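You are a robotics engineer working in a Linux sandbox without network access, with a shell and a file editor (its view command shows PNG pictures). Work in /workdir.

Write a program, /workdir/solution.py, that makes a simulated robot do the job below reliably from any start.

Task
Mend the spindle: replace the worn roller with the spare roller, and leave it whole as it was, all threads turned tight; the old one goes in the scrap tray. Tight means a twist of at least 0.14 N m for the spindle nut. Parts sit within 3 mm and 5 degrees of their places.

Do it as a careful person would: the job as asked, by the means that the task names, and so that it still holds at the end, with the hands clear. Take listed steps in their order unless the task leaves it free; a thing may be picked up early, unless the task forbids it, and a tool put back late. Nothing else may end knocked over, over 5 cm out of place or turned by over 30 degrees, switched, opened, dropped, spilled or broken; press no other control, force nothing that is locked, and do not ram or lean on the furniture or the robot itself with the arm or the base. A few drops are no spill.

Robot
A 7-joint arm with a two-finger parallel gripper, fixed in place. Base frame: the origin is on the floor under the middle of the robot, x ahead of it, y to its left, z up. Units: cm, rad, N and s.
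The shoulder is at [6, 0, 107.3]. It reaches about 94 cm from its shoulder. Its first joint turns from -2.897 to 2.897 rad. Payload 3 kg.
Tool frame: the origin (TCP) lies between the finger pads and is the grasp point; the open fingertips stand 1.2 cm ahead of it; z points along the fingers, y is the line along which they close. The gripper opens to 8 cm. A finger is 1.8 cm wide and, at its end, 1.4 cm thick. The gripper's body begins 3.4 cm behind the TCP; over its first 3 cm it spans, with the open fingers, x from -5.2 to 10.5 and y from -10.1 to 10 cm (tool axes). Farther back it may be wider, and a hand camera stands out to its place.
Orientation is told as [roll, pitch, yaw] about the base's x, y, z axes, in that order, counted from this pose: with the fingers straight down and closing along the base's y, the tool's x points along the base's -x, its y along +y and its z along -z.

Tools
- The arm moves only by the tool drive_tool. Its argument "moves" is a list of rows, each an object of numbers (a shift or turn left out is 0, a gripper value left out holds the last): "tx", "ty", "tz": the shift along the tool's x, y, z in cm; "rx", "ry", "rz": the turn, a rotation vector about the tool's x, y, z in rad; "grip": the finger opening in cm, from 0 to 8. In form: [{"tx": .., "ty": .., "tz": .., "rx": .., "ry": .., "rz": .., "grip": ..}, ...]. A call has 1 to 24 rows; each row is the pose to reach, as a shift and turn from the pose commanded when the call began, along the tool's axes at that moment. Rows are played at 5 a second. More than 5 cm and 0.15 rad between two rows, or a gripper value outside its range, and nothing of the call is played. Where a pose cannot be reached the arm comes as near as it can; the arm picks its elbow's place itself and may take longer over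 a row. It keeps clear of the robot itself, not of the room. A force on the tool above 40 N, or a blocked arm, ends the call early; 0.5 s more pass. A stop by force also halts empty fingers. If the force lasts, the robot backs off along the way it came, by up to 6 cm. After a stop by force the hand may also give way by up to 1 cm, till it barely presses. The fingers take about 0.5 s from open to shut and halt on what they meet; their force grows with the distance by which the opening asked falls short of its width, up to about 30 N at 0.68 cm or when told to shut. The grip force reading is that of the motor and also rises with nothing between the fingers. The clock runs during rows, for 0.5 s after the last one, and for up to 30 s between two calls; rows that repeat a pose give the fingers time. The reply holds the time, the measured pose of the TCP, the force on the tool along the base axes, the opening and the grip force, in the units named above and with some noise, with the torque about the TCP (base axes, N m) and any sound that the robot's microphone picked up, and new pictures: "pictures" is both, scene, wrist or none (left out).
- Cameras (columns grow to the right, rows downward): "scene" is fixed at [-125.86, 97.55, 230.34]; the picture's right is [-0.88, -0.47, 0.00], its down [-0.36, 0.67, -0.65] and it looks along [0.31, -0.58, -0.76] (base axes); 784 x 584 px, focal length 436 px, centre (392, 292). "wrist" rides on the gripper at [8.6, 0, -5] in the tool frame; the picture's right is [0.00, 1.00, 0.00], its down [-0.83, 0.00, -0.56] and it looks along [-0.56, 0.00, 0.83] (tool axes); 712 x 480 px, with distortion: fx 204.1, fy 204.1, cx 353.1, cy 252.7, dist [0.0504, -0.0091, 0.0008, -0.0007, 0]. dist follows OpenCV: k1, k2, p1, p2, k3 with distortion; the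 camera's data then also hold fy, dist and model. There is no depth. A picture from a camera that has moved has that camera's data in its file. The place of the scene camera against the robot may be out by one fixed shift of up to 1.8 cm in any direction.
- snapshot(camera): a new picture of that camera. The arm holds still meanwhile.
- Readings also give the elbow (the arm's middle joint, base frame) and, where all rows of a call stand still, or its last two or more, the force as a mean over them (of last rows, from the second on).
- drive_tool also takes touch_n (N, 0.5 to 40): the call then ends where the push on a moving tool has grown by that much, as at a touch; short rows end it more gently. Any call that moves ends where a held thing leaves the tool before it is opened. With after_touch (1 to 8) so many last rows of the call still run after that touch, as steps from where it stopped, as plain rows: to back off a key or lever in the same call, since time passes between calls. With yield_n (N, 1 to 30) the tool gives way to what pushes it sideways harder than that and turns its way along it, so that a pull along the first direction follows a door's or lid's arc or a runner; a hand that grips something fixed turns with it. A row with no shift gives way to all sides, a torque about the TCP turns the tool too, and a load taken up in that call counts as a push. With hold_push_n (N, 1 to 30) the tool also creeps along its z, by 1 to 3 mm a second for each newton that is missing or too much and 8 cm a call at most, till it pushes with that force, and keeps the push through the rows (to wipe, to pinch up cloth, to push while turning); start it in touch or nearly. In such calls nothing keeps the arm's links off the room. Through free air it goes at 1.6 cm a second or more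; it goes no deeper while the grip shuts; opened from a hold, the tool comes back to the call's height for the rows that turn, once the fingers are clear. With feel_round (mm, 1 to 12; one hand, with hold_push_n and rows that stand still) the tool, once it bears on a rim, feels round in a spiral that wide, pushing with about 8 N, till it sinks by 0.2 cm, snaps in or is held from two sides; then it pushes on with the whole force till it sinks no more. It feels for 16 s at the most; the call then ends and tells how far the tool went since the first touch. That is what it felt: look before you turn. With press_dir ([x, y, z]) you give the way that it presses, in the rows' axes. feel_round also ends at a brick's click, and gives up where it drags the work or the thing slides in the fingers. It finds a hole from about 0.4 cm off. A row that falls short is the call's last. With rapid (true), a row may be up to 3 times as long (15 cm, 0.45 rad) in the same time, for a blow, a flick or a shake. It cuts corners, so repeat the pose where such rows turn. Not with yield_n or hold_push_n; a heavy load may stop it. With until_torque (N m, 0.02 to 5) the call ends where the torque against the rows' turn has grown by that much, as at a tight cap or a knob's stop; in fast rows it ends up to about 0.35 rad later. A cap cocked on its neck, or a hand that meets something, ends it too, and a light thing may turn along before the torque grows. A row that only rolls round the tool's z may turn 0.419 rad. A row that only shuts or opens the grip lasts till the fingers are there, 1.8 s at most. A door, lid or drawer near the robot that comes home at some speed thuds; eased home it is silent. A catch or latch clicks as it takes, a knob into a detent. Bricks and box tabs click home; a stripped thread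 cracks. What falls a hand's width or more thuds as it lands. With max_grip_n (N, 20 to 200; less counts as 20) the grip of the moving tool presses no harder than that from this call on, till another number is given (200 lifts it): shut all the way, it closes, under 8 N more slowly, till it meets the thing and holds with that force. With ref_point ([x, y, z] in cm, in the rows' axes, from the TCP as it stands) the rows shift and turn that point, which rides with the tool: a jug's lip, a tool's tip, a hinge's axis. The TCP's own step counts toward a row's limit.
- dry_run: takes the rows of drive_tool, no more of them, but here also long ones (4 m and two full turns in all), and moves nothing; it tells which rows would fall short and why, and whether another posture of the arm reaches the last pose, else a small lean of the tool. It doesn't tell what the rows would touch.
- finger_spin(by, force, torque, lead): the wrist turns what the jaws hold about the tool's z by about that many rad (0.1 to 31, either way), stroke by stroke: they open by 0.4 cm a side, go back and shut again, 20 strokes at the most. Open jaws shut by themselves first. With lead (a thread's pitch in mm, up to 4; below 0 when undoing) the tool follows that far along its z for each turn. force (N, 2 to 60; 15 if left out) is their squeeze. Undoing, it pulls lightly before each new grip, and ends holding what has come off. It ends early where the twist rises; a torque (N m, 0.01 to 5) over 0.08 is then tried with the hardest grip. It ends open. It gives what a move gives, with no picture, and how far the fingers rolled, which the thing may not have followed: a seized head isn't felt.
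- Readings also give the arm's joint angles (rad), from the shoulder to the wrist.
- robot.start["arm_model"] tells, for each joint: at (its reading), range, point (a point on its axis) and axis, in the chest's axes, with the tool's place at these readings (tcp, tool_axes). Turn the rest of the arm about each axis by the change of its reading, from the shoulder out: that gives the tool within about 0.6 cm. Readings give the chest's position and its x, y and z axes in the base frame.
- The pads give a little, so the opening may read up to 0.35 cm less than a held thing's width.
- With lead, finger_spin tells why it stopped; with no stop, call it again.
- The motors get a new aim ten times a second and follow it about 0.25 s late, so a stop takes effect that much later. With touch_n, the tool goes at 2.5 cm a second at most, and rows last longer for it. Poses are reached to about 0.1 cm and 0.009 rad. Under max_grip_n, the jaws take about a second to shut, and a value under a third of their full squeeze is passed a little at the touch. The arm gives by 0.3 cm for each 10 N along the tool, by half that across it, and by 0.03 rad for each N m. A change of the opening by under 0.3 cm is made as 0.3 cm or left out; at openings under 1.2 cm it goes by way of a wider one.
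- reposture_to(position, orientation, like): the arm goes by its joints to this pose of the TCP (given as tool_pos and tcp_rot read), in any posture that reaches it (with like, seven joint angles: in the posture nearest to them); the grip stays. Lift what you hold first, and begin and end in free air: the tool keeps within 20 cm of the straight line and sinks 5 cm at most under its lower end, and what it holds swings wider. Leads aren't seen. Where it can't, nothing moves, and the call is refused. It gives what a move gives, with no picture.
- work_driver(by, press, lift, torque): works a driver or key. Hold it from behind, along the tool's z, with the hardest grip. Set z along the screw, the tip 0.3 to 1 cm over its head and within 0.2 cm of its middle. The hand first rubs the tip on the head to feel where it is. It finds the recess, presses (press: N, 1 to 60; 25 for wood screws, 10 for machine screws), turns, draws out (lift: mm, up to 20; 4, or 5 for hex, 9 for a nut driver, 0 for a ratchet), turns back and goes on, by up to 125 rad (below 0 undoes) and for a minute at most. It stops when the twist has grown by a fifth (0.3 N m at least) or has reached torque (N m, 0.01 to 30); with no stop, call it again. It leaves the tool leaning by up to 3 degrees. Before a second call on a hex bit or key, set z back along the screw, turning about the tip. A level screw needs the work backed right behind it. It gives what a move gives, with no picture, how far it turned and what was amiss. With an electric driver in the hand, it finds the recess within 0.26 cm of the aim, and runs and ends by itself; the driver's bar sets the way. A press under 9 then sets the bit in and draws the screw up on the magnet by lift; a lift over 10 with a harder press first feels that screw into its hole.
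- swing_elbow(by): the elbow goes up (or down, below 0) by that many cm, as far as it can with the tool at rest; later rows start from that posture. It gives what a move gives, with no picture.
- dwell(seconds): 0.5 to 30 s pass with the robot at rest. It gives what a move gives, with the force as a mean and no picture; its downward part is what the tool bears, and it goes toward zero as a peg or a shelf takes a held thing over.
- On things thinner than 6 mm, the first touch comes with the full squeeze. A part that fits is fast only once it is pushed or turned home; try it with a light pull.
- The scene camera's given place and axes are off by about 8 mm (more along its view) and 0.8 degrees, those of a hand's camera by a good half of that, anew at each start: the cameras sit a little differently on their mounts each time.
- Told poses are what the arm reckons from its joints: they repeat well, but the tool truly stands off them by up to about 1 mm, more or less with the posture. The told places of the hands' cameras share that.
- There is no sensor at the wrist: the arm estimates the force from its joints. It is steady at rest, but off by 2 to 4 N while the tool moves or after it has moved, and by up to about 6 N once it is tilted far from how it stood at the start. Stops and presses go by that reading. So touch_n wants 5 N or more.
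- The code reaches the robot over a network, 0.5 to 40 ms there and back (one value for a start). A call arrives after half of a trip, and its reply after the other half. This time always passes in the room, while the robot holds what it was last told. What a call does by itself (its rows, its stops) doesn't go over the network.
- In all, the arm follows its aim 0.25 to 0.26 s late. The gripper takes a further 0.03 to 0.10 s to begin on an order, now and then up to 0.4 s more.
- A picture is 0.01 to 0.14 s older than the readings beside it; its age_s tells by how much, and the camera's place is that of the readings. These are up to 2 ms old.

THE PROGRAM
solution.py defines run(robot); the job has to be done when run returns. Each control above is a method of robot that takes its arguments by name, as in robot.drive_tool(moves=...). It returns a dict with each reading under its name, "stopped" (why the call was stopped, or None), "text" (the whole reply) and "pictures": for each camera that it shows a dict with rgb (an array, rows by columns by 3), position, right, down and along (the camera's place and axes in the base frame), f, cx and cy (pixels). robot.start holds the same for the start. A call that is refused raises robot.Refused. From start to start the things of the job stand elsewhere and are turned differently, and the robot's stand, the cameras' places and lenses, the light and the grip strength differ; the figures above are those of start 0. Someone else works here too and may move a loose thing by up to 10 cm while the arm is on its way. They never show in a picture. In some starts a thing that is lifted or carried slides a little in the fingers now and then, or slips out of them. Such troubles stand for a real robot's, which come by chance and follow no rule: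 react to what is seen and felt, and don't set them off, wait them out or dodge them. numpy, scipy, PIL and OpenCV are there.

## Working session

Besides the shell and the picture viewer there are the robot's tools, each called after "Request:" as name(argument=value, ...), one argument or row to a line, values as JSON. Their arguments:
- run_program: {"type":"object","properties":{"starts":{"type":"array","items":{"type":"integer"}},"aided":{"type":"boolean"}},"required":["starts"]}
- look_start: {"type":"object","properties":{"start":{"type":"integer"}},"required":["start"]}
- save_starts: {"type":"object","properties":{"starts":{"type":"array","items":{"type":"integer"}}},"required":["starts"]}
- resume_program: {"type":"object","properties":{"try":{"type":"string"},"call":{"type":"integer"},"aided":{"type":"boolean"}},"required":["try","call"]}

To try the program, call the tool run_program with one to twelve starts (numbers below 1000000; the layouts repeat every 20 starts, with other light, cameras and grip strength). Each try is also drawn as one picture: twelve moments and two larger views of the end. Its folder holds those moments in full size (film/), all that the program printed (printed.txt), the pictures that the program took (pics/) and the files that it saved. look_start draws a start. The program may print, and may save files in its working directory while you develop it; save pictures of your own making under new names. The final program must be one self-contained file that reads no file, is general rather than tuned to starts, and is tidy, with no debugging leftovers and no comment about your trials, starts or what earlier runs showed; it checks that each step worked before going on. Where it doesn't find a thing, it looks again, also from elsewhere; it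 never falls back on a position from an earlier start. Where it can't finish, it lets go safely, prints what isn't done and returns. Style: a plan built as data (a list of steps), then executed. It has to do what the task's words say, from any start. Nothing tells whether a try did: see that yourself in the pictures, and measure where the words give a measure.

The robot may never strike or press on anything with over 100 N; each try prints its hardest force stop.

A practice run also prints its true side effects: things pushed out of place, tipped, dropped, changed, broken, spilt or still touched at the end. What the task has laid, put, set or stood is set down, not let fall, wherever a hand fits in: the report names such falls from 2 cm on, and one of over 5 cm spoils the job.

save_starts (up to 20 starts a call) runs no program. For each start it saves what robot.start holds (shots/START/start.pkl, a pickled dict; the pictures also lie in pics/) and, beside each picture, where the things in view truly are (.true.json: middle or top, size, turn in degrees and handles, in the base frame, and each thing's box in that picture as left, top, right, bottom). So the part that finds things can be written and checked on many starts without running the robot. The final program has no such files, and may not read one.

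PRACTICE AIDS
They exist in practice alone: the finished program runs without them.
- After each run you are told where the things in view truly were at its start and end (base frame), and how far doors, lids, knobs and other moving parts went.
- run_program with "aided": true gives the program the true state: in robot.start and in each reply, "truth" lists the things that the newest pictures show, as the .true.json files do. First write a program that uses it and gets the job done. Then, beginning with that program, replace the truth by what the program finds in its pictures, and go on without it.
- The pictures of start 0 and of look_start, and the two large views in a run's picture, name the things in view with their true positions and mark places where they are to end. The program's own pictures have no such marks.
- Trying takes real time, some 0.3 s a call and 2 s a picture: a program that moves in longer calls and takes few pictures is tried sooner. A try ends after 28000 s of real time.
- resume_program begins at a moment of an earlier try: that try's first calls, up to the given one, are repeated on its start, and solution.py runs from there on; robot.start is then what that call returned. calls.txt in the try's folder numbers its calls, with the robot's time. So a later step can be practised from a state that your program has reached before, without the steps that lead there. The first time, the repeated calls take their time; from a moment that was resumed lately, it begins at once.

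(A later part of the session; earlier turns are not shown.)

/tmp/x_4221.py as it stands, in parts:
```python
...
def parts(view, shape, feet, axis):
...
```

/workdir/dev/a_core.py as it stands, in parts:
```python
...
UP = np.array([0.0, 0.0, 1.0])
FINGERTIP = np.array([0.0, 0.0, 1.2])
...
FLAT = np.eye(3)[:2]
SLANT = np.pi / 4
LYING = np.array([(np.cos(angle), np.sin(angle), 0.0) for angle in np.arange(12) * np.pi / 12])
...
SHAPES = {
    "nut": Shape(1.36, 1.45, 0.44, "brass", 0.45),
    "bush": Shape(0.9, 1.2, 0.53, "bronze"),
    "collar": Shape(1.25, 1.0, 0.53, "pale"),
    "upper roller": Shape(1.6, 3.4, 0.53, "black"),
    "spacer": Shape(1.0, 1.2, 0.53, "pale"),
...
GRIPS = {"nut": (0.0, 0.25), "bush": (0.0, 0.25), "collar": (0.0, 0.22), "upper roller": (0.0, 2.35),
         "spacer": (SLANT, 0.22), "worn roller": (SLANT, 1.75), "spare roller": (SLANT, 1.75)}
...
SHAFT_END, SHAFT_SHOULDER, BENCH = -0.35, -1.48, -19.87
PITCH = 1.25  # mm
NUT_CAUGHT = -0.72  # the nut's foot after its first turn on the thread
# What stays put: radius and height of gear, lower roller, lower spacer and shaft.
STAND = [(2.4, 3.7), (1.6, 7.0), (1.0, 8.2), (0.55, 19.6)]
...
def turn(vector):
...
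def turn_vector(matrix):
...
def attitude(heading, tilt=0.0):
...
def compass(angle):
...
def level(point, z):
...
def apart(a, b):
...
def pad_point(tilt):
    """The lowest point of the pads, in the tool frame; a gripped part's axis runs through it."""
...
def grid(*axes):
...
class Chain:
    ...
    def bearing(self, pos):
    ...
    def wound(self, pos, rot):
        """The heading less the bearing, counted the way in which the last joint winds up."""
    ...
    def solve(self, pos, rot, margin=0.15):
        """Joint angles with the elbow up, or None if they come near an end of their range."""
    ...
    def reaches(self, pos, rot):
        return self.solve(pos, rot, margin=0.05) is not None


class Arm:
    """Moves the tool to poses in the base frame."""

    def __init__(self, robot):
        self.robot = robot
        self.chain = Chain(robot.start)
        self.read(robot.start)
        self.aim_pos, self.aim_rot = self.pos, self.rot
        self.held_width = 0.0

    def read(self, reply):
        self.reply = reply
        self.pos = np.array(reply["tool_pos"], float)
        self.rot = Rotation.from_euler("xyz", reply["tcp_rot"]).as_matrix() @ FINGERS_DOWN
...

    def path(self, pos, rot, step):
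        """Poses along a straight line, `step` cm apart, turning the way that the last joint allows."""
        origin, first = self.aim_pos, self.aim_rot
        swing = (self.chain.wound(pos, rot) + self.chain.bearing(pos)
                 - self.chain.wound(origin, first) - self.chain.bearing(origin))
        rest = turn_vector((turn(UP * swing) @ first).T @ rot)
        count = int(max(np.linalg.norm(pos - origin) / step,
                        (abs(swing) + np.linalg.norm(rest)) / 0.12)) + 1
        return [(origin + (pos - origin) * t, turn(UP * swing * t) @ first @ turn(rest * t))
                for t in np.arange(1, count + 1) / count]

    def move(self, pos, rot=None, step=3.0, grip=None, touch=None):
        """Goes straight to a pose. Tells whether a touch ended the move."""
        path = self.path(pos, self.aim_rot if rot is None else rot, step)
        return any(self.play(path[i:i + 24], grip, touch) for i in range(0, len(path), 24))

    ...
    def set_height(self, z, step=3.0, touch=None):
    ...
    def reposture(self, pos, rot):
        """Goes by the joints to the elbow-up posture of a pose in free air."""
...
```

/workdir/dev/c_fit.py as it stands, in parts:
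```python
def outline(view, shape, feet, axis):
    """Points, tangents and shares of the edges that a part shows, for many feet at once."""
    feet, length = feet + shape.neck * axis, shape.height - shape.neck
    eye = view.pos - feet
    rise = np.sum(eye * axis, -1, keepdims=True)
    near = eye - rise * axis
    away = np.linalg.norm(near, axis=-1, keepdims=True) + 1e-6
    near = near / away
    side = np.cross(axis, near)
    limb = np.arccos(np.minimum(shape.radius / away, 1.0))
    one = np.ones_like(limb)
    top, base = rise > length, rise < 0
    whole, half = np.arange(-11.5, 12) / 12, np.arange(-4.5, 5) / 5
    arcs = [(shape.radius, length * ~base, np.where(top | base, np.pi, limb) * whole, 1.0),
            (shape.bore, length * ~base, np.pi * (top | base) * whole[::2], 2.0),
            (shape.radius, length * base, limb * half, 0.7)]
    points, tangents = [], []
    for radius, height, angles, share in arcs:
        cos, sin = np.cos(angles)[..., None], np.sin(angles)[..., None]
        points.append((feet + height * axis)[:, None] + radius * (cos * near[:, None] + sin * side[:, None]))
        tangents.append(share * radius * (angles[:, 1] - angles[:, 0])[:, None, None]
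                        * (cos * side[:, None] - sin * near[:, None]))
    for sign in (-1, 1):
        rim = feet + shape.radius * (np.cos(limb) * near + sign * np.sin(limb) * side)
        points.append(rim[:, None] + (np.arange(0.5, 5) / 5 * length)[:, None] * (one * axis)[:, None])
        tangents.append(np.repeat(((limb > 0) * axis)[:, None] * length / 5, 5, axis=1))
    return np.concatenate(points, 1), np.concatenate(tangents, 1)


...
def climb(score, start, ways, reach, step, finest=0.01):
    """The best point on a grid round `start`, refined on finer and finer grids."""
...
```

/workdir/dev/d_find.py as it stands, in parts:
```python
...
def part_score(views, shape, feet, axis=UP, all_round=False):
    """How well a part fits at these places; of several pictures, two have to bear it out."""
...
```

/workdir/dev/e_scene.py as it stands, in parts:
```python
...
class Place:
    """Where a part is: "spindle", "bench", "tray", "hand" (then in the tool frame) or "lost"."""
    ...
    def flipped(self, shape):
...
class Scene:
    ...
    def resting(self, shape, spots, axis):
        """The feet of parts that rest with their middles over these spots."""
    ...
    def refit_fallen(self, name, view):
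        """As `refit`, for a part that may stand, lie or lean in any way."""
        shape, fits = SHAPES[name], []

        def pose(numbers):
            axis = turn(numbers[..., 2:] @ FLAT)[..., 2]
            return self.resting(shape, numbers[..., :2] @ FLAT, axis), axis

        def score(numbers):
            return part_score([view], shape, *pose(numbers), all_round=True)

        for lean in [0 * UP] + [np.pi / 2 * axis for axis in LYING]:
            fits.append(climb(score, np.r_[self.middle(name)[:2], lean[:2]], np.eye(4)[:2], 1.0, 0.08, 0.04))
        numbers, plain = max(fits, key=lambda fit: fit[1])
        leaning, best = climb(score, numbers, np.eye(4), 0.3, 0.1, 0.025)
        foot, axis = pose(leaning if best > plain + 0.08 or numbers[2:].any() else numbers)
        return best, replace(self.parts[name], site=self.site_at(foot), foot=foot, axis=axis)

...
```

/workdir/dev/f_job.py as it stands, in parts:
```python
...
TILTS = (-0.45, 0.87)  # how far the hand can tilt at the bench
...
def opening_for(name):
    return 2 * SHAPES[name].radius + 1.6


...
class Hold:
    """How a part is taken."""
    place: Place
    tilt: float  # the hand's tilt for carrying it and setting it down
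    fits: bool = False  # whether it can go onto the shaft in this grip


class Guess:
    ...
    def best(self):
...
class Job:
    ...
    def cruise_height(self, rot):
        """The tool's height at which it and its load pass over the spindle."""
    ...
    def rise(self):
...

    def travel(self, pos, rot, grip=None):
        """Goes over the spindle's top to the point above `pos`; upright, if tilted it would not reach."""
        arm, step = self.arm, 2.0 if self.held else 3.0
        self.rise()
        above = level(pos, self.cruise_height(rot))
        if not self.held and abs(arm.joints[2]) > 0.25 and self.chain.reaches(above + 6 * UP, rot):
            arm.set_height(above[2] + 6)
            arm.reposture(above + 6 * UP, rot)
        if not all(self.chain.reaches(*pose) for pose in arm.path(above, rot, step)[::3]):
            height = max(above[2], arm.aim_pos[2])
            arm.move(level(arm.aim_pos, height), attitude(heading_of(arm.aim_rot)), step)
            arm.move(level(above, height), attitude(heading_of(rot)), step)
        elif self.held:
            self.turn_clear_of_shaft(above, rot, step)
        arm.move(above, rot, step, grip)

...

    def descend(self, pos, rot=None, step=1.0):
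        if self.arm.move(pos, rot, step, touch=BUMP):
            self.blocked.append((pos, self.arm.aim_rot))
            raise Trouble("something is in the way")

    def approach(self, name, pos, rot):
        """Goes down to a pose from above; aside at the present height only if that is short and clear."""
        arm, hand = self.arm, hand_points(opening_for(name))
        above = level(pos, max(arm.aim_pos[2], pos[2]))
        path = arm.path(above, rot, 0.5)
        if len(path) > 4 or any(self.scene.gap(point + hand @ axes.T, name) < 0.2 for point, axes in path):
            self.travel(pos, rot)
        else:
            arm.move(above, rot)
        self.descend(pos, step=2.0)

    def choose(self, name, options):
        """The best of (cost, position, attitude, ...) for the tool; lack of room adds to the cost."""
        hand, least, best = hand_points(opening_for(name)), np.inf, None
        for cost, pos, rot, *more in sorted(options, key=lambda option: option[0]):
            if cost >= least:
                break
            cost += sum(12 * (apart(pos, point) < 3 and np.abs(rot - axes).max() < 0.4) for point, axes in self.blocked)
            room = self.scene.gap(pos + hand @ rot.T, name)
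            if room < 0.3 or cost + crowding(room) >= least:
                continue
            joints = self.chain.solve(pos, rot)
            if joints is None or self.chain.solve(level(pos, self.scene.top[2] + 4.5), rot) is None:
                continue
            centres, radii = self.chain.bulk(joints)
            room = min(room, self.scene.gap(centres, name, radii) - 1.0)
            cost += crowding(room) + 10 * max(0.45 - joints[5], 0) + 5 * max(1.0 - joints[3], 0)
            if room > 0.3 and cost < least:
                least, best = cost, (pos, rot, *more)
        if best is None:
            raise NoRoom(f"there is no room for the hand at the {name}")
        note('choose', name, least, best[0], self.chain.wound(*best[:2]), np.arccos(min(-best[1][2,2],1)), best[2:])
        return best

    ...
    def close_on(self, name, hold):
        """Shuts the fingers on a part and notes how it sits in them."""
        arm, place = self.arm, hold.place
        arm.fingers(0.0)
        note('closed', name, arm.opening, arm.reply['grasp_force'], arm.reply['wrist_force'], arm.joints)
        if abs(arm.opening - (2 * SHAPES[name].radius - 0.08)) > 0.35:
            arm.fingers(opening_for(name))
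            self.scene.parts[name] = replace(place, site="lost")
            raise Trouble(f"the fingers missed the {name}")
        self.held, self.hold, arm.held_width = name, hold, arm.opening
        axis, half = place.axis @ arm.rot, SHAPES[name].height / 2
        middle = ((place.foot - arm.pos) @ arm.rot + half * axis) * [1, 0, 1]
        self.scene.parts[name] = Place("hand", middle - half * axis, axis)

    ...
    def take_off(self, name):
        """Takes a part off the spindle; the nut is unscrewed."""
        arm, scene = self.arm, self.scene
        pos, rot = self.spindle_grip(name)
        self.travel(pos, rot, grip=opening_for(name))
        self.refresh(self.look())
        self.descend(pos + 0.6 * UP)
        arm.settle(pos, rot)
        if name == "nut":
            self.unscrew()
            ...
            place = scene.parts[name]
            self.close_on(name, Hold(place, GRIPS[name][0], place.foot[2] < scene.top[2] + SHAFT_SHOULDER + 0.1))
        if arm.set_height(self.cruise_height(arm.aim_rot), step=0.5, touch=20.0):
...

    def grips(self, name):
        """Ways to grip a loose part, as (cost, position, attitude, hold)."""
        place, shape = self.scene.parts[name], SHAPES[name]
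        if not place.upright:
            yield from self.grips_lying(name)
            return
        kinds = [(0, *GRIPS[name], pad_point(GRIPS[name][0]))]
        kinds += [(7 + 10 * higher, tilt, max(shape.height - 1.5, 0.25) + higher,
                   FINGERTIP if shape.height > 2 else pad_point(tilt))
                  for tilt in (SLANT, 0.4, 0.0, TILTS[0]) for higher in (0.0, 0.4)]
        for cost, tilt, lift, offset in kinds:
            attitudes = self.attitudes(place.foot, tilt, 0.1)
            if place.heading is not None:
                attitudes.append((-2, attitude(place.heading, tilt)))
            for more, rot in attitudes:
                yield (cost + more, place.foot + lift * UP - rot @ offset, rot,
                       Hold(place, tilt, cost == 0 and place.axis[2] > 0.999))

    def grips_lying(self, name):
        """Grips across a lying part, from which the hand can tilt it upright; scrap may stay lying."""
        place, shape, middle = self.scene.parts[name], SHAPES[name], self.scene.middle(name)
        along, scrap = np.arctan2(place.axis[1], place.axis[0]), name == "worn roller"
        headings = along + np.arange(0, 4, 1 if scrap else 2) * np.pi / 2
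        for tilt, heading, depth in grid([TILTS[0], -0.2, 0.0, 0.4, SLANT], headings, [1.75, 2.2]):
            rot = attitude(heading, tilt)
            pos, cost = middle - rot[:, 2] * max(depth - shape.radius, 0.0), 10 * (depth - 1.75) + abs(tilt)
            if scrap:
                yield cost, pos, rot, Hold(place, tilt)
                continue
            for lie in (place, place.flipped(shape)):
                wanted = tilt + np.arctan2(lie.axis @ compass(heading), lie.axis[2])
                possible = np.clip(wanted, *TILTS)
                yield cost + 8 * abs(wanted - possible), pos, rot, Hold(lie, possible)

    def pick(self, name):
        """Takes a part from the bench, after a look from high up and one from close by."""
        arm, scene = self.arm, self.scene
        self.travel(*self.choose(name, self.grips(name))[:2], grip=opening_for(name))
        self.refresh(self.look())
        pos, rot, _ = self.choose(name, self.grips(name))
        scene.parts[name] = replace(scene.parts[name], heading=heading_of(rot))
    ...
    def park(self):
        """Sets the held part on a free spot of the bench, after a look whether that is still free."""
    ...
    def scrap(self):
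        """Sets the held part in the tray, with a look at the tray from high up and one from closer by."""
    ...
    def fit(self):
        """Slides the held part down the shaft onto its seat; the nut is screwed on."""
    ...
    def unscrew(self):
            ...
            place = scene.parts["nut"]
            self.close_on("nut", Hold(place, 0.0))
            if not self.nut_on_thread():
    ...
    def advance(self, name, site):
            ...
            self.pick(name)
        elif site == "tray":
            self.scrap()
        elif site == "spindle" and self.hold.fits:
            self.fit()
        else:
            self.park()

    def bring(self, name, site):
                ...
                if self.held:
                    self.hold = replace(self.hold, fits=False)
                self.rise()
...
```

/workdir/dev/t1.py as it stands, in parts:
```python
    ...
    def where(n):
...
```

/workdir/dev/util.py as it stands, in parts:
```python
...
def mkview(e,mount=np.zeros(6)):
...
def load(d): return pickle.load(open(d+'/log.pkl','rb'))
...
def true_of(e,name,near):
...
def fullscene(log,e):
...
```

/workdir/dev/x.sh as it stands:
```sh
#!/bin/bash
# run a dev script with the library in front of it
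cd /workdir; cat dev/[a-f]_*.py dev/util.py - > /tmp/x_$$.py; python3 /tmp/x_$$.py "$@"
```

```bash
cd /workdir; python3 - <<'EOF'
def sub(f,a,b,n=1):
    s=open(f).read(); assert s.count(a)>=1,(f,a); s=s.replace(a,b,n); open(f,'w').write(s)
def between(f,a,b,new):
    s=open(f).read(); i=s.index(a); j=s.index(b,i); open(f,'w').write(s[:i]+new+s[j:])
A,C,D,E,F='dev/a_core.py','dev/c_fit.py','dev/d_find.py','dev/e_scene.py','dev/f_job.py'
# paths and routes
between(A,'    def path(self, pos, rot, step):','    def move(self','')
sub(A,'''        return self.solve(pos, rot, margin=0.05) is not None
''','''        return self.solve(pos, rot, margin=0.05) is not None

    def path(self, start, goal, step):
        """Poses along a straight line, `step` cm apart, turning the way that the last joint allows."""
        (origin, first), (pos, rot) = start, goal
        swing = self.wound(pos, rot) + self.bearing(pos) - self.wound(origin, first) - self.bearing(origin)
        rest = turn_vector((turn(UP * swing) @ first).T @ rot)
        count = int(max(np.linalg.norm(pos - origin) / step, (abs(swing) + np.linalg.norm(rest)) / 0.12)) + 1
        return [(origin + (pos - origin) * t, turn(UP * swing * t) @ first @ turn(rest * t))
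                for t in np.arange(1, count + 1) / count]

    def passes(self, poses):
        """Whether the straight lines from each of these poses to the next stay within reach."""
        return all(self.reaches(*pose) for start, goal in zip(poses, poses[1:])
                   for pose in self.path(start, goal, 3.0)[::-2])
''')
sub(A,'''        path = self.path(pos, self.aim_rot if rot is None else rot, step)''','''        path = self.chain.path((self.aim_pos, self.aim_rot), (pos, self.aim_rot if rot is None else rot), step)''')
between(F,'    def travel(self','    def descend(','''    def routes(self, goal, rot):
        """Lists of poses that lead to a pose. A load is not turned over the spindle if that can be helped."""
        start, first, top = self.arm.aim_pos, self.arm.aim_rot, self.scene.top
        if self.held and np.linalg.norm(turn_vector(first.T @ rot)) > 0.3 and apart(start, goal) > 8:
            way = 7 * (goal - start) / apart(start, goal)
            if apart(start, top) < 3:
                yield [(start + way, first), (goal, rot)]
            elif apart(goal, top) < 3:
                yield [(goal - way, rot), (goal, rot)]
        yield [(goal, rot)]
        for nearer in (0, 5, 10, 15):
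            for point in (start, goal):
                via = level(point, max(start[2], goal[2])) - nearer * compass(self.chain.bearing(point))
                yield [(via, first), (via, rot), (goal, rot)]

    def travel(self, pos, rot, grip=None):
        """Goes over the spindle's top to the point above `pos`."""
        arm = self.arm
        self.rise()
        above = level(pos, self.cruise_height(rot))
        if not self.held and abs(arm.joints[2]) > 0.25 and self.chain.reaches(above + 6 * UP, rot):
            arm.set_height(above[2] + 6)
            arm.reposture(above + 6 * UP, rot)
        routes = (route for route in self.routes(above, rot)
                  if self.chain.passes([(arm.aim_pos, arm.aim_rot), *route]))
        for pose in next(routes, [(above, rot)]):
            arm.move(*pose, step=2.0 if self.held else 3.0, grip=grip)

''')
sub(F,'''        path = arm.path(above, rot, 0.5)''','''        path = self.chain.path((arm.aim_pos, arm.aim_rot), (above, rot), 0.5)''')
sub(F,'''2 * SHAPES[name].radius + 1.6''','''2 * SHAPES[name].radius + 1.2''')

# the nut's neck
sub(A,'''PITCH = 1.25  # mm
''','''PITCH = 1.25  # mm
NECK_RADIUS = 0.8
''')
sub(C,'''            (shape.bore, length * ~base, np.pi * (top | base) * whole[::2], 2.0),
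            (shape.radius, length * base, limb * half, 0.7)]
''','''            (shape.bore, np.where(base, -shape.neck, length), np.pi * (top | base) * whole[::2], 2.0),
            (shape.radius, length * base, limb * half, 0.7)]
    if shape.neck:
        arcs.append((NECK_RADIUS, -shape.neck, np.where(base, np.pi, limb * ~top) * whole[::2], 1.5))
''')
sub(E,'''        for lean in [0 * UP] + [np.pi / 2 * axis for axis in LYING]:''','''        leans = [0 * UP, *(np.pi / 2 * LYING)]
        if shape.neck:
            leans += [np.pi * LYING[0], *(-np.pi / 2 * LYING)]
        for lean in leans:''')

# grips
between(F,'    def grips(self, name):','    def pick(self, name):','''    def grips(self, name):
        """Ways to grip a loose part, as (cost, position, attitude, hold)."""
        return self.grips_standing(name) if abs(self.scene.parts[name].axis[2]) > 0.93 else self.grips_lying(name)

    def grips_standing(self, name):
        """The part's proper grip, and others for tight spots. One that is upside down is to be laid on its side."""
        place, shape = self.scene.parts[name], SHAPES[name]
        floor, width = self.scene.middle(name) - shape.height / 2 * UP, 2 * shape.radius
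        kinds = [(0, *GRIPS[name], pad_point(GRIPS[name][0]))]
        kinds += [(7 + 10 * higher, tilt, max(shape.height - 1.5, 0.25) + higher,
                   FINGERTIP if shape.height > 2 else pad_point(tilt))
                  for tilt in (SLANT, 0.4, 0.0, TILTS[0]) for higher in (0.0, 0.4)]
        for cost, tilt, lift, offset in kinds:
            hold = Hold(place, tilt, width, cost == 0 and place.axis[2] > 0.999)
            if not place.upright:
                hold = Hold(place, TILTS[tilt < 0], width)
                cost += 100 * max(1.2 - abs(hold.tilt - tilt), 0)
            attitudes = self.attitudes(floor, tilt, 0.1)
            if place.heading is not None:
                attitudes.append((-2, attitude(place.heading, tilt)))
            for more, rot in attitudes:
                yield cost + more, floor + lift * UP - rot @ offset, rot, hold

    def grips_lying(self, name):
        """Grips across a lying part, to tilt it upright, and on its ends, to get it out of a tight spot."""
        place, shape, middle = self.scene.parts[name], SHAPES[name], self.scene.middle(name)
        along = np.arctan2(place.axis[1], place.axis[0])
        lies = [place] if shape.neck else [place, place.flipped(shape)]
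        for tilt, heading, depth in grid([TILTS[0], -0.2, 0.0, 0.4, SLANT], [along, along + np.pi], [1.75, 2.2]):
            cost, back = 10 * (depth - 1.75) + abs(tilt), max(depth - shape.radius, 0.0)
            rot = attitude(heading, tilt)
            for lie in lies:
                wanted = tilt + np.arctan2(lie.axis @ compass(heading), lie.axis[2])
                hold = Hold(lie, np.clip(wanted, *TILTS), 2 * shape.radius)
                yield cost + 10 * abs(wanted - hold.tilt), middle - back * rot[:, 2], rot, hold
            if abs(place.axis[2]) < 0.3:
                rot = attitude(heading + np.pi / 2, tilt)
                yield cost + 13, middle - back * rot[:, 2], rot, Hold(place, tilt, shape.height - shape.neck / 2)

''')
sub(F,'''    tilt: float  # the hand's tilt for carrying it and setting it down
    fits: bool = False  # whether it can go onto the shaft in this grip
''','''    tilt: float  # the hand's tilt for carrying it and setting it down
    width: float
    proper: bool = False  # whether it can go onto the shaft or into the tray in this grip
''')
sub(F,'''abs(arm.opening - (2 * SHAPES[name].radius - 0.08)) > 0.35''','''abs(arm.opening - (hold.width - 0.08)) > 0.35''')
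sub(F,'''            self.close_on(name, Hold(place, GRIPS[name][0], place.foot[2] < scene.top[2] + SHAFT_SHOULDER + 0.1))''','''            centred = place.foot[2] < scene.top[2] + SHAFT_SHOULDER + 0.1
            self.close_on(name, Hold(place, GRIPS[name][0], 2 * SHAPES[name].radius, centred))''')
sub(F,'''Hold(place, 0.0))''','''Hold(place, 0.0, 2 * SHAPES["nut"].radius))''')
sub(F,'''        elif site == "tray":
            self.scrap()
        elif site == "spindle" and self.hold.fits:
            self.fit()
        else:
            self.park()
''','''        elif site == "bench" or not self.hold.proper:
            self.park()
        elif site == "tray":
            self.scrap()
        else:
            self.fit()
''')
sub(F,'replace(self.hold, fits=False)','replace(self.hold, proper=False)')
sub(F,"best[2:])","[(h.tilt,h.width,h.proper) for h in best[2:]])")
EOF
dev/x.sh <<'EOF'
# the nut's pose in close looks; route for the reach failure
for d in ('020_start0','020_start12','020_start2','020_start9','020_start3','020_start7','020_start11','020_start15','020_start17'):
    log=load('runs/'+d)['log']; s=None
    for i,e in enumerate(log):
        if e['parts'] is None or e['tag']!='confirm': continue
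        t=true_of(e,'nut',e['top'])
        if t and t['centre'][2]<80 and apart(t['centre'],e['pos'])<4 and e['parts']['nut'][0]=='bench':
            s=s or fullscene(log,e); s.parts={k:Place(*v) for k,v in e['parts'].items()}
            v=mkview(e,e['mount']); t0=time.time(); sc,p=s.refit_fallen('nut',v); dt=time.time()-t0
            s.parts['nut']=p; m=s.middle('nut'); sh=SHAPES['nut']
            other=climb(lambda q: part_score([v],sh,s.resting(sh,q,-p.axis),-p.axis,True),m,FLAT,0.8,0.08)[1]
            print(d,i,'true tilt',t['tilt'],'fit %.2f flipped %.2f'%(sc,other),p.axis,m-t['centre'],round(dt,1))
EOF
```

```text
020_start0 20 true tilt 0 fit 0.67 flipped 0.35 [0. 0. 1.] [-0.018  0.024  0.084] 0.7
020_start0 26 true tilt 180 fit 0.53 flipped 0.46 [-0.     0.025 -1.   ] [-0.007  0.018  0.118] 0.8
020_start12 20 true tilt 0 fit 0.61 flipped 0.32 [0. 0. 1.] [-0.038  0.06   0.029] 0.7
020_start12 26 true tilt 180 fit 0.58 flipped 0.50 [0. 0. 1.] [-0.084  0.068  0.029] 0.8
020_start2 19 true tilt 0 fit 0.68 flipped 0.34 [0. 0. 1.] [ 0.007  0.023 -0.007] 0.7
020_start2 25 true tilt 90 fit 0.57 flipped 0.38 [-0.862 -0.507  0.022] [ 0.064  0.067 -0.056] 0.8
020_start2 27 true tilt 0 fit 0.67 flipped 0.47 [0. 0. 1.] [-0.042  0.015 -0.007] 0.8
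020_start9 20 true tilt 180 fit 0.55 flipped 0.43 [ 0.001  0.012 -1.   ] [-0.064  0.108 -0.11 ] 0.7
020_start9 26 true tilt 180 fit 0.55 flipped 0.43 [-0.001 -0.022 -1.   ] [-0.035  0.061 -0.096] 0.8
020_start9 34 true tilt 0 fit 0.72 flipped 0.49 [0. 0. 1.] [-0.144  0.048 -0.126] 0.8
020_start9 36 true tilt 0 fit 0.69 flipped 0.47 [0. 0. 1.] [-0.061 -0.034 -0.126] 0.7
020_start3 19 true tilt 0 fit 0.71 flipped 0.33 [0. 0. 1.] [-0.074 -0.03   0.019] 0.7
020_start3 21 true tilt 0 fit 0.70 flipped 0.33 [0. 0. 1.] [-0.094 -0.07   0.019] 0.7
020_start7 19 true tilt 0 fit 0.65 flipped 0.33 [0. 0. 1.] [-0.058 -0.137  0.118] 0.7
020_start7 21 true tilt 0 fit 0.66 flipped 0.34 [0. 0. 1.] [-0.056 -0.111  0.118] 0.7
020_start7 23 true tilt 0 fit 0.65 flipped 0.32 [0. 0. 1.] [-0.036 -0.141  0.118] 0.7
020_start7 25 true tilt 0 fit 0.66 flipped 0.33 [0. 0. 1.] [-0.007 -0.042  0.118] 0.7
020_start7 41 true tilt 0 fit 0.19 flipped 0.10 [-0.863  0.505 -0.034] [ 0.148 -0.492  0.777] 0.7
020_start11 15 true tilt 0 fit 0.63 flipped 0.33 [0. 0. 1.] [0.061 0.069 0.088] 0.7
020_start11 17 true tilt 0 fit 0.63 flipped 0.32 [0. 0. 1.] [0.021 0.089 0.088] 0.7
020_start11 19 true tilt 0 fit 0.62 flipped 0.32 [0. 0. 1.] [0.033 0.096 0.088] 0.8
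020_start11 21 true tilt 0 fit 0.63 flipped 0.32 [0. 0. 1.] [0.033 0.056 0.088] 0.8
020_start11 23 true tilt 0 fit 0.62 flipped 0.32 [0. 0. 1.] [-0.013  0.057  0.088] 0.8
020_start15 16 true tilt 0 fit 0.66 flipped 0.34 [0. 0. 1.] [ 0.009 -0.085  0.015] 0.7
020_start15 18 true tilt 0 fit 0.65 flipped 0.33 [0. 0. 1.] [-0.001 -0.065  0.015] 0.7
020_start15 20 true tilt 0 fit 0.67 flipped 0.36 [0. 0. 1.] [-0.057 -0.073  0.015] 0.7
020_start15 22 true tilt 0 fit 0.64 flipped 0.33 [0. 0. 1.] [-0.037 -0.033  0.015] 0.7
020_start15 24 true tilt 0 fit 0.66 flipped 0.33 [0. 0. 1.] [-0.017 -0.035  0.015] 0.7
020_start17 15 true tilt 0 fit 0.68 flipped 0.34 [0. 0. 1.] [ 0.005 -0.029  0.157] 0.7
020_start17 17 true tilt 0 fit 0.67 flipped 0.33 [0. 0. 1.] [-0.075 -0.079  0.157] 0.7
020_start17 19 true tilt 0 fit 0.68 flipped 0.33 [0. 0. 1.] [-0.016 -0.017  0.157] 0.7
020_start17 21 true tilt 0 fit 0.68 flipped 0.33 [0. 0. 1.] [ 0.004 -0.007  0.157] 0.7
020_start17 23 true tilt 0 fit 0.68 flipped 0.33 [0. 0. 1.] [ 0.028 -0.005  0.157] 0.7
```

```bash
cd /workdir; ls dev; wc -l dev/*.py; cat dev/build.sh; ls runs | tail -20
```

```text
a_core.py
b_view.py
build.sh
c_fit.py
d_find.py
e_scene.py
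f_job.py
h_drop.py
h_tumble.py
kin.py
mont.py
mounts.pkl
old
ortho.py
s1.py
summ.py
t1.py
t2.py
util.py
x.sh
z_debug.py
  278 dev/a_core.py
   77 dev/b_view.py
   67 dev/c_fit.py
  164 dev/d_find.py
  217 dev/e_scene.py
  697 dev/f_job.py
   29 dev/h_drop.py
   31 dev/h_tumble.py
   48 dev/kin.py
   13 dev/mont.py
   31 dev/ortho.py
   25 dev/s1.py
   14 dev/summ.py
   19 dev/t1.py
   14 dev/t2.py
   38 dev/util.py
   32 dev/z_debug.py
 1794 total
#!/bin/bash
cd /workdir; cat dev/[a-f]_*.py dev/z_debug.py $@ > solution.py; python3 -m py_compile solution.py
019_start10
019_start11
019_start16
019_start17
019_start19
019_start2
019_start3
019_start4
019_start5
019_start6
020_start0
020_start11
020_start12
020_start15
020_start17
020_start2
020_start3
020_start5
020_start7
020_start9
```

```bash
cd /workdir; cat dev/a_core.py dev/b_view.py
```

```text
"""Mend the spindle: swap the worn roller for the spare one and screw the nut tight again.

Lengths are in cm and angles in rad. A part's place is the middle of its lower face (its foot).
The hand's attitude is a heading (the compass direction of its camera side) and a tilt (camera
side up). Parts near the shaft's end are gripped from above. Deeper ones are gripped with the
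hand tilted, so that the shaft passes between the palm and the camera.
"""
from contextlib import suppress
from dataclasses import dataclass, replace

import cv2
import numpy as np
from scipy import ndimage
from scipy.optimize import least_squares
from scipy.spatial.transform import Rotation

UP = np.array([0.0, 0.0, 1.0])
FINGERTIP = np.array([0.0, 0.0, 1.2])
FINGERS_DOWN = np.diag([-1.0, 1.0, -1.0])
FLAT = np.eye(3)[:2]
SLANT = np.pi / 4
LYING = np.array([(np.cos(angle), np.sin(angle), 0.0) for angle in np.arange(12) * np.pi / 12])


@dataclass(frozen=True)
class Shape:
    radius: float
    height: float
    bore: float
    colour: str
    neck: float = 0.0  # height of a slimmer boss at the foot

    def resting_height(self, axis):
        """How high over the floor the middle is when the part touches it."""
        return self.radius * np.hypot(axis[..., 0], axis[..., 1]) + self.height / 2 * np.abs(axis[..., 2])


SHAPES = {
    "nut": Shape(1.36, 1.45, 0.44, "brass", 0.45),
    "bush": Shape(0.9, 1.2, 0.53, "bronze"),
    "collar": Shape(1.25, 1.0, 0.53, "pale"),
    "upper roller": Shape(1.6, 3.4, 0.53, "black"),
    "spacer": Shape(1.0, 1.2, 0.53, "pale"),
    "worn roller": Shape(1.6, 3.4, 0.53, "pale"),
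    "spare roller": Shape(1.6, 3.4, 0.53, "black"),
}
# The hand's tilt for each part, and how high over its foot the pads end.
GRIPS = {"nut": (0.0, 0.25), "bush": (0.0, 0.25), "collar": (0.0, 0.22), "upper roller": (0.0, 2.35),
         "spacer": (SLANT, 0.22), "worn roller": (SLANT, 1.75), "spare roller": (SLANT, 1.75)}
# Heights on the spindle, counted from the top face of the tight nut.
SEATS = {"nut": -1.45, "bush": -2.68, "collar": -3.68, "upper roller": -7.07, "spacer": -8.27,
         "worn roller": -11.67, "spare roller": -11.67}
SHAFT_END, SHAFT_SHOULDER, BENCH = -0.35, -1.48, -19.87
PITCH = 1.25  # mm
NECK_RADIUS = 0.8
NUT_CAUGHT = -0.72  # the nut's foot after its first turn on the thread
# What stays put: radius and height of gear, lower roller, lower spacer and shaft.
STAND = [(2.4, 3.7), (1.6, 7.0), (1.0, 8.2), (0.55, 19.6)]
# Half length, half width and height.
PLATE, CLAMP, TRAY = np.array([[5.0, 3.4, 0.5], [2.6, 2.3, 2.5], [5.7, 5.2, 3.0]])
TRAY_FLOOR = 0.4
LEAFLET_LEAN, LEAFLET_HEIGHT = 1.0, 27.0
# Balls along the forearm: how far back from the wrist, how far to the side, and the radius.
FOREARM = [(38, 0, 7), (32, 0, 6.5), (27, 0, 6.5), (23, 1, 6.5), (19, 5, 5), (15, 7, 4.8), (11, 8, 4.8),
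           (7, 8, 4.8), (0, 8, 6), (0, 4, 6), (0, 0, 6)]


class Trouble(Exception):
    """A step did not work out."""


class NoRoom(Trouble):
    """The hand does not fit in where it is needed."""


class Slipped(Trouble):
    """The held part left the fingers."""


def turn(vector):
    return Rotation.from_rotvec(vector).as_matrix()


def turn_vector(matrix):
    return Rotation.from_matrix(matrix).as_rotvec()


def attitude(heading, tilt=0.0):
    return turn(UP * (heading + np.pi)) @ FINGERS_DOWN @ turn([0.0, tilt, 0.0])


def heading_of(rot):
    return np.arctan2(rot[0, 1], -rot[1, 1])


def compass(angle):
    return np.array([np.cos(angle), np.sin(angle), 0.0])


def level(point, z):
    return np.array([point[0], point[1], z])


def apart(a, b):
    return np.linalg.norm((np.asarray(a) - np.asarray(b))[..., :2], axis=-1)


def past_box(points, middle, yaw, size):
    """How far the points are outside a box, seen from above; negative inside."""
    return np.max(np.abs((points - middle) @ turn(UP * yaw))[..., :2] - size[:2], axis=-1)


def pad_point(tilt):
    """The lowest point of the pads, in the tool frame; a gripped part's axis runs through it."""
    return FINGERTIP - [0.9 * np.sign(round(tilt, 1)), 0.0, 0.0]


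def grid(*axes):
    return np.stack(np.meshgrid(*axes, indexing="ij"), -1).reshape(-1, len(axes))


def span(reach, step):
    count = int(round(reach / step))
    return np.arange(-count, count + 1) * step


# ------------------------------------------------------------------------------------ the arm

class Chain:
    """The arm's kinematics, from the model that the robot gives."""

    def __init__(self, start):
        model, chest = start["arm_model"], np.array(start["chest position"])
        self.rest = np.array(model["at"])
        self.low, self.high = np.array(model["range"]).T
        self.points = np.array(model["point"]) + chest
        axes = np.array(model["axis"])
        self.axes = axes / np.linalg.norm(axes, axis=1, keepdims=True)
        self.tcp = np.array(model["tcp"]) + chest
        self.rot = np.array(model["tool_axes"]).T
        self.shoulder = self.points[1]

    def forward(self, joints):
        rot, shift, points, axes = np.eye(3), np.zeros(3), [], []
        for step, point, axis in zip(turn(self.axes * (joints - self.rest)[:, None]),
                                     self.points, self.axes):
            points.append(rot @ point + shift)
            axes.append(rot @ axis)
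            rot = rot @ step
            shift = points[-1] - rot @ point
        return rot @ self.tcp + shift, rot @ self.rot, np.array(points), np.array(axes)

    def bulk(self, joints):
        """Centres and radii of balls that fill the forearm and the wrist."""
        _, _, points, axes = self.forward(joints)
        centres = [points[5] - back * axes[4] + aside * axes[5] for back, aside, _ in FOREARM]
        centres += [points[6] - back * axes[6] for back in (3, 7, 11, 14)] + [(points[5] + points[6]) / 2]
        return np.array(centres), np.array([radius for _, _, radius in FOREARM] + [5.2] * 5)

    def bearing(self, pos):
        return np.arctan2(pos[1] - self.shoulder[1], pos[0] - self.shoulder[0])

    def wound(self, pos, rot):
        """The heading less the bearing, counted the way in which the last joint winds up."""
        return (heading_of(rot) - self.bearing(pos) + 5.5) % (2 * np.pi) - 5.5

    def solve(self, pos, rot, margin=0.15):
        """Joint angles with the elbow up, or None if they come near an end of their range."""
        joints = np.array([self.bearing(pos), 0.2, 0.0, 2.0, 0.0, 1.0, -np.pi - self.wound(pos, rot)])
        for _ in range(40):
            tcp, now, points, axes = self.forward(joints)
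            error = np.r_[(pos - tcp) / 30, turn_vector(rot @ now.T)]
            if np.abs(error).max() < 2e-3:
                room = np.minimum(joints - self.low, self.high - joints).min()
                return joints if room > margin and joints[3] > 0.7 else None
            jacobian = np.vstack([np.cross(axes, tcp - points).T / 30, axes.T])
            jacobian[:, 2] = 0
            step = jacobian.T @ np.linalg.solve(jacobian @ jacobian.T + 1e-3 * np.eye(6), error)
            joints = joints + step * min(1.0, 0.4 / np.abs(step).max())
        return None

    def reaches(self, pos, rot):
        return self.solve(pos, rot, margin=0.05) is not None

    def path(self, start, goal, step):
        """Poses along a straight line, `step` cm apart, turning the way that the last joint allows."""
        (origin, first), (pos, rot) = start, goal
        swing = self.wound(pos, rot) + self.bearing(pos) - self.wound(origin, first) - self.bearing(origin)
        rest = turn_vector((turn(UP * swing) @ first).T @ rot)
        count = int(max(np.linalg.norm(pos - origin) / step, (abs(swing) + np.linalg.norm(rest)) / 0.12)) + 1
        return [(origin + (pos - origin) * t, turn(UP * swing * t) @ first @ turn(rest * t))
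                for t in np.arange(1, count + 1) / count]

    def passes(self, poses):
        """Whether the straight lines from each of these poses to the next stay within reach."""
        return all(self.reaches(*pose) for start, goal in zip(poses, poses[1:])
                   for pose in self.path(start, goal, 3.0)[::-2])


class Arm:
    """Moves the tool to poses in the base frame."""

    def __init__(self, robot):
        self.robot = robot
        self.chain = Chain(robot.start)
        self.read(robot.start)
        self.aim_pos, self.aim_rot = self.pos, self.rot
        self.held_width = 0.0

    def read(self, reply):
        self.reply = reply
        self.pos = np.array(reply["tool_pos"], float)
        self.rot = Rotation.from_euler("xyz", reply["tcp_rot"]).as_matrix() @ FINGERS_DOWN
        self.opening = reply["opening"]
        self.joints = np.array(reply["joint angles"])

    def call(self, control, **arguments):
        """Runs one of the robot's own routines and takes up the pose in which it ends."""
        self.read(getattr(self.robot, control)(**arguments))
        self.aim_pos, self.aim_rot = self.pos, self.rot
        return self.reply["text"]

    def move(self, pos, rot=None, step=3.0, grip=None, touch=None):
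        """Goes straight to a pose. Tells whether a touch ended the move."""
        path = self.chain.path((self.aim_pos, self.aim_rot), (pos, self.aim_rot if rot is None else rot), step)
        return any(self.play(path[i:i + 24], grip, touch) for i in range(0, len(path), 24))

    def play(self, path, grip=None, touch=None, **options):
        origin, first = self.aim_pos, self.aim_rot
        rows = [dict(zip(("tx", "ty", "tz", "rx", "ry", "rz"),
                         np.r_[first.T @ (pos - origin), turn_vector(first.T @ rot)].tolist()))
                for pos, rot in path]
        if grip is not None:
            rows[0]["grip"] = float(grip)
        if touch:
            options["touch_n"] = touch
        text = self.call("drive_tool", moves=rows, **options)
        stopped = self.reply["stopped"]
        if "left the tool" in (stopped or "") or self.opening < self.held_width - 0.6:
            raise Slipped("the part slipped out of the fingers")
        if "out of reach" in text:
            raise Trouble("a pose is out of reach")
        if stopped and not touch:
            raise Trouble("the arm met something")
        if not stopped:
            pos, rot = path[-1]
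            self.aim_pos = (pos + self.pos) / 2
            self.aim_rot = rot @ turn(turn_vector(rot.T @ self.rot) / 2)
        return bool(stopped)

    def settle(self, pos, rot=None, step=1.5, within=0.04):
        """Goes to a pose and trims away what the readings show to be missing."""
        rot = self.aim_rot if rot is None else rot
        self.move(pos, rot, step)
        for _ in range(3):
            askew = turn_vector(self.rot.T @ rot)
            if apart(pos, self.pos) < within and abs(pos[2] - self.pos[2]) < 0.08 \
                    and np.linalg.norm(askew) < 0.006:
                break
            self.move(self.aim_pos + pos - self.pos, self.aim_rot @ turn(askew))

    def set_height(self, z, step=3.0, touch=None):
        return self.move(level(self.aim_pos, z), step=step, touch=touch)

    def fingers(self, opening):
        self.held_width = 0.0
        self.play([(self.aim_pos, self.aim_rot)] * 3, grip=opening)

    def reposture(self, pos, rot):
        """Goes by the joints to the elbow-up posture of a pose in free air."""
        joints = self.chain.solve(pos, rot, margin=0.05)
        if joints is None:
            raise Trouble("a pose is out of reach")
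        try:
            self.call("reposture_to", position=np.asarray(pos, float).tolist(), like=joints.tolist(),
                      orientation=Rotation.from_matrix(rot @ FINGERS_DOWN).as_euler("xyz").tolist())
        except self.robot.Refused:
            self.move(pos, rot)


# -------------------------------------------------------------------------------- the pictures

def told_pose(picture):
    axes = np.column_stack([picture["right"], picture["down"], picture["along"]])
    return np.array(picture["position"], float), Rotation.from_matrix(axes).as_matrix()


class View:
    """A picture of the hand camera.

    `mount` holds the shift and turn that correct the camera's told pose, `tool` the tool's pose in
    the told camera frame, and `load` the centre (tool frame) and radius of a ball round a held part.
    """

    def __init__(self, picture, mount, tool, opening, load=None):
        self.told_pos, self.told_rot = told_pose(picture)
        self.tool_pos, self.tool_rot = self.told_pos + self.told_rot @ tool[0], self.told_rot @ tool[1]
        self.opening, self.load = opening, load
        self.focal = np.array([picture["f"], picture.get("fy", picture["f"])])
        self.centre = np.array([picture["cx"], picture["cy"]]) - 0.5
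        self.lens = np.array(picture.get("dist", np.zeros(5)), float)
        self.rgb = np.asarray(picture["rgb"])[..., :3].astype(np.float32)
        self.log = np.log(self.rgb + 0.2 * np.median(self.rgb) + 4).astype(np.float32)
        self.grey = np.median(self.log, axis=(0, 1))
        smooth = cv2.GaussianBlur(self.log, (0, 0), 0.7)
        self.slope = [cv2.Scharr(smooth, -1, 1 - i, i) / 32 for i in (0, 1)]
        self.set_mount(mount)

    def set_mount(self, mount):
        self.mount = mount
        self.pos = self.told_pos + self.told_rot @ mount[:3]
        self.rot = self.told_rot @ turn(mount[3:])

    def project(self, points):
        local = (points - self.pos) @ self.rot
        x, y = np.moveaxis(local[..., :2] / np.maximum(local[..., 2:], 1e-3), -1, 0)
        k1, k2, p1, p2, k3 = self.lens
        r2 = np.minimum(x * x + y * y, 4.5)
        gain = 1 + r2 * (k1 + r2 * (k2 + r2 * k3))
        return np.stack([x * gain + 2 * p1 * x * y + p2 * (r2 + 2 * x * x),
                         y * gain + 2 * p2 * x * y + p1 * (r2 + 2 * y * y)], -1) * self.focal + self.centre

    def rays(self, pixels):
        matrix = np.array([[self.focal[0], 0, self.centre[0]], [0, self.focal[1], self.centre[1]], [0, 0, 1]])
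        flat = cv2.undistortPoints(np.asarray(pixels, float).reshape(-1, 1, 2), matrix, self.lens)[:, 0]
        rays = np.column_stack([flat, np.ones(len(flat))]) @ self.rot.T
        return rays / np.linalg.norm(rays, axis=1, keepdims=True)

    def inside(self, pixels, border=3):
        size = np.array(self.rgb.shape[1::-1])
        return np.all((pixels > border) & (pixels < size - 1 - border), axis=-1)

    def hidden(self, points):
        """Whether the hand or its load stands between the camera and these points."""
        eye = (self.pos - self.tool_pos) @ self.tool_rot
        sight = (points - self.tool_pos) @ self.tool_rot - eye
        share = (1.05 - eye[0]) / np.minimum(sight[..., 0], -1e-3)
        y, z = np.abs(eye[1] + share * sight[..., 1]), eye[2] + share * sight[..., 2]
        inner = self.opening / 2 - 0.1 - (self.opening / 2) * 0.2 * (share < 0.8)
        finger = (y > inner) & (y < self.opening / 2 + 1.7 + np.maximum(-z, 0) * 1.2) & (z < 1.45)
        hidden = (share < 1) & (finger | (z < -2.8))
        if self.load is not None:
            aside = np.linalg.norm(np.cross(sight, self.load[0] - eye), axis=-1)
            hidden |= aside < self.load[1] * np.linalg.norm(sight, axis=-1)
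        return hidden

    @staticmethod
    def sample(image, pixels):
        flat = np.clip(pixels, -9, 9999).reshape(-1, 2).astype(np.float32)
        padded = np.vstack([flat, np.zeros((-len(flat) % 1024, 2), np.float32)]).reshape(-1, 1024, 2)
        values = cv2.remap(image, padded, None, cv2.INTER_CUBIC, borderMode=cv2.BORDER_REPLICATE)
        return values.reshape(-1, *image.shape[2:])[:len(flat)].reshape(*pixels.shape[:-1], *image.shape[2:])

    def colour(self, points):
        return self.sample(self.log, self.project(points))
```

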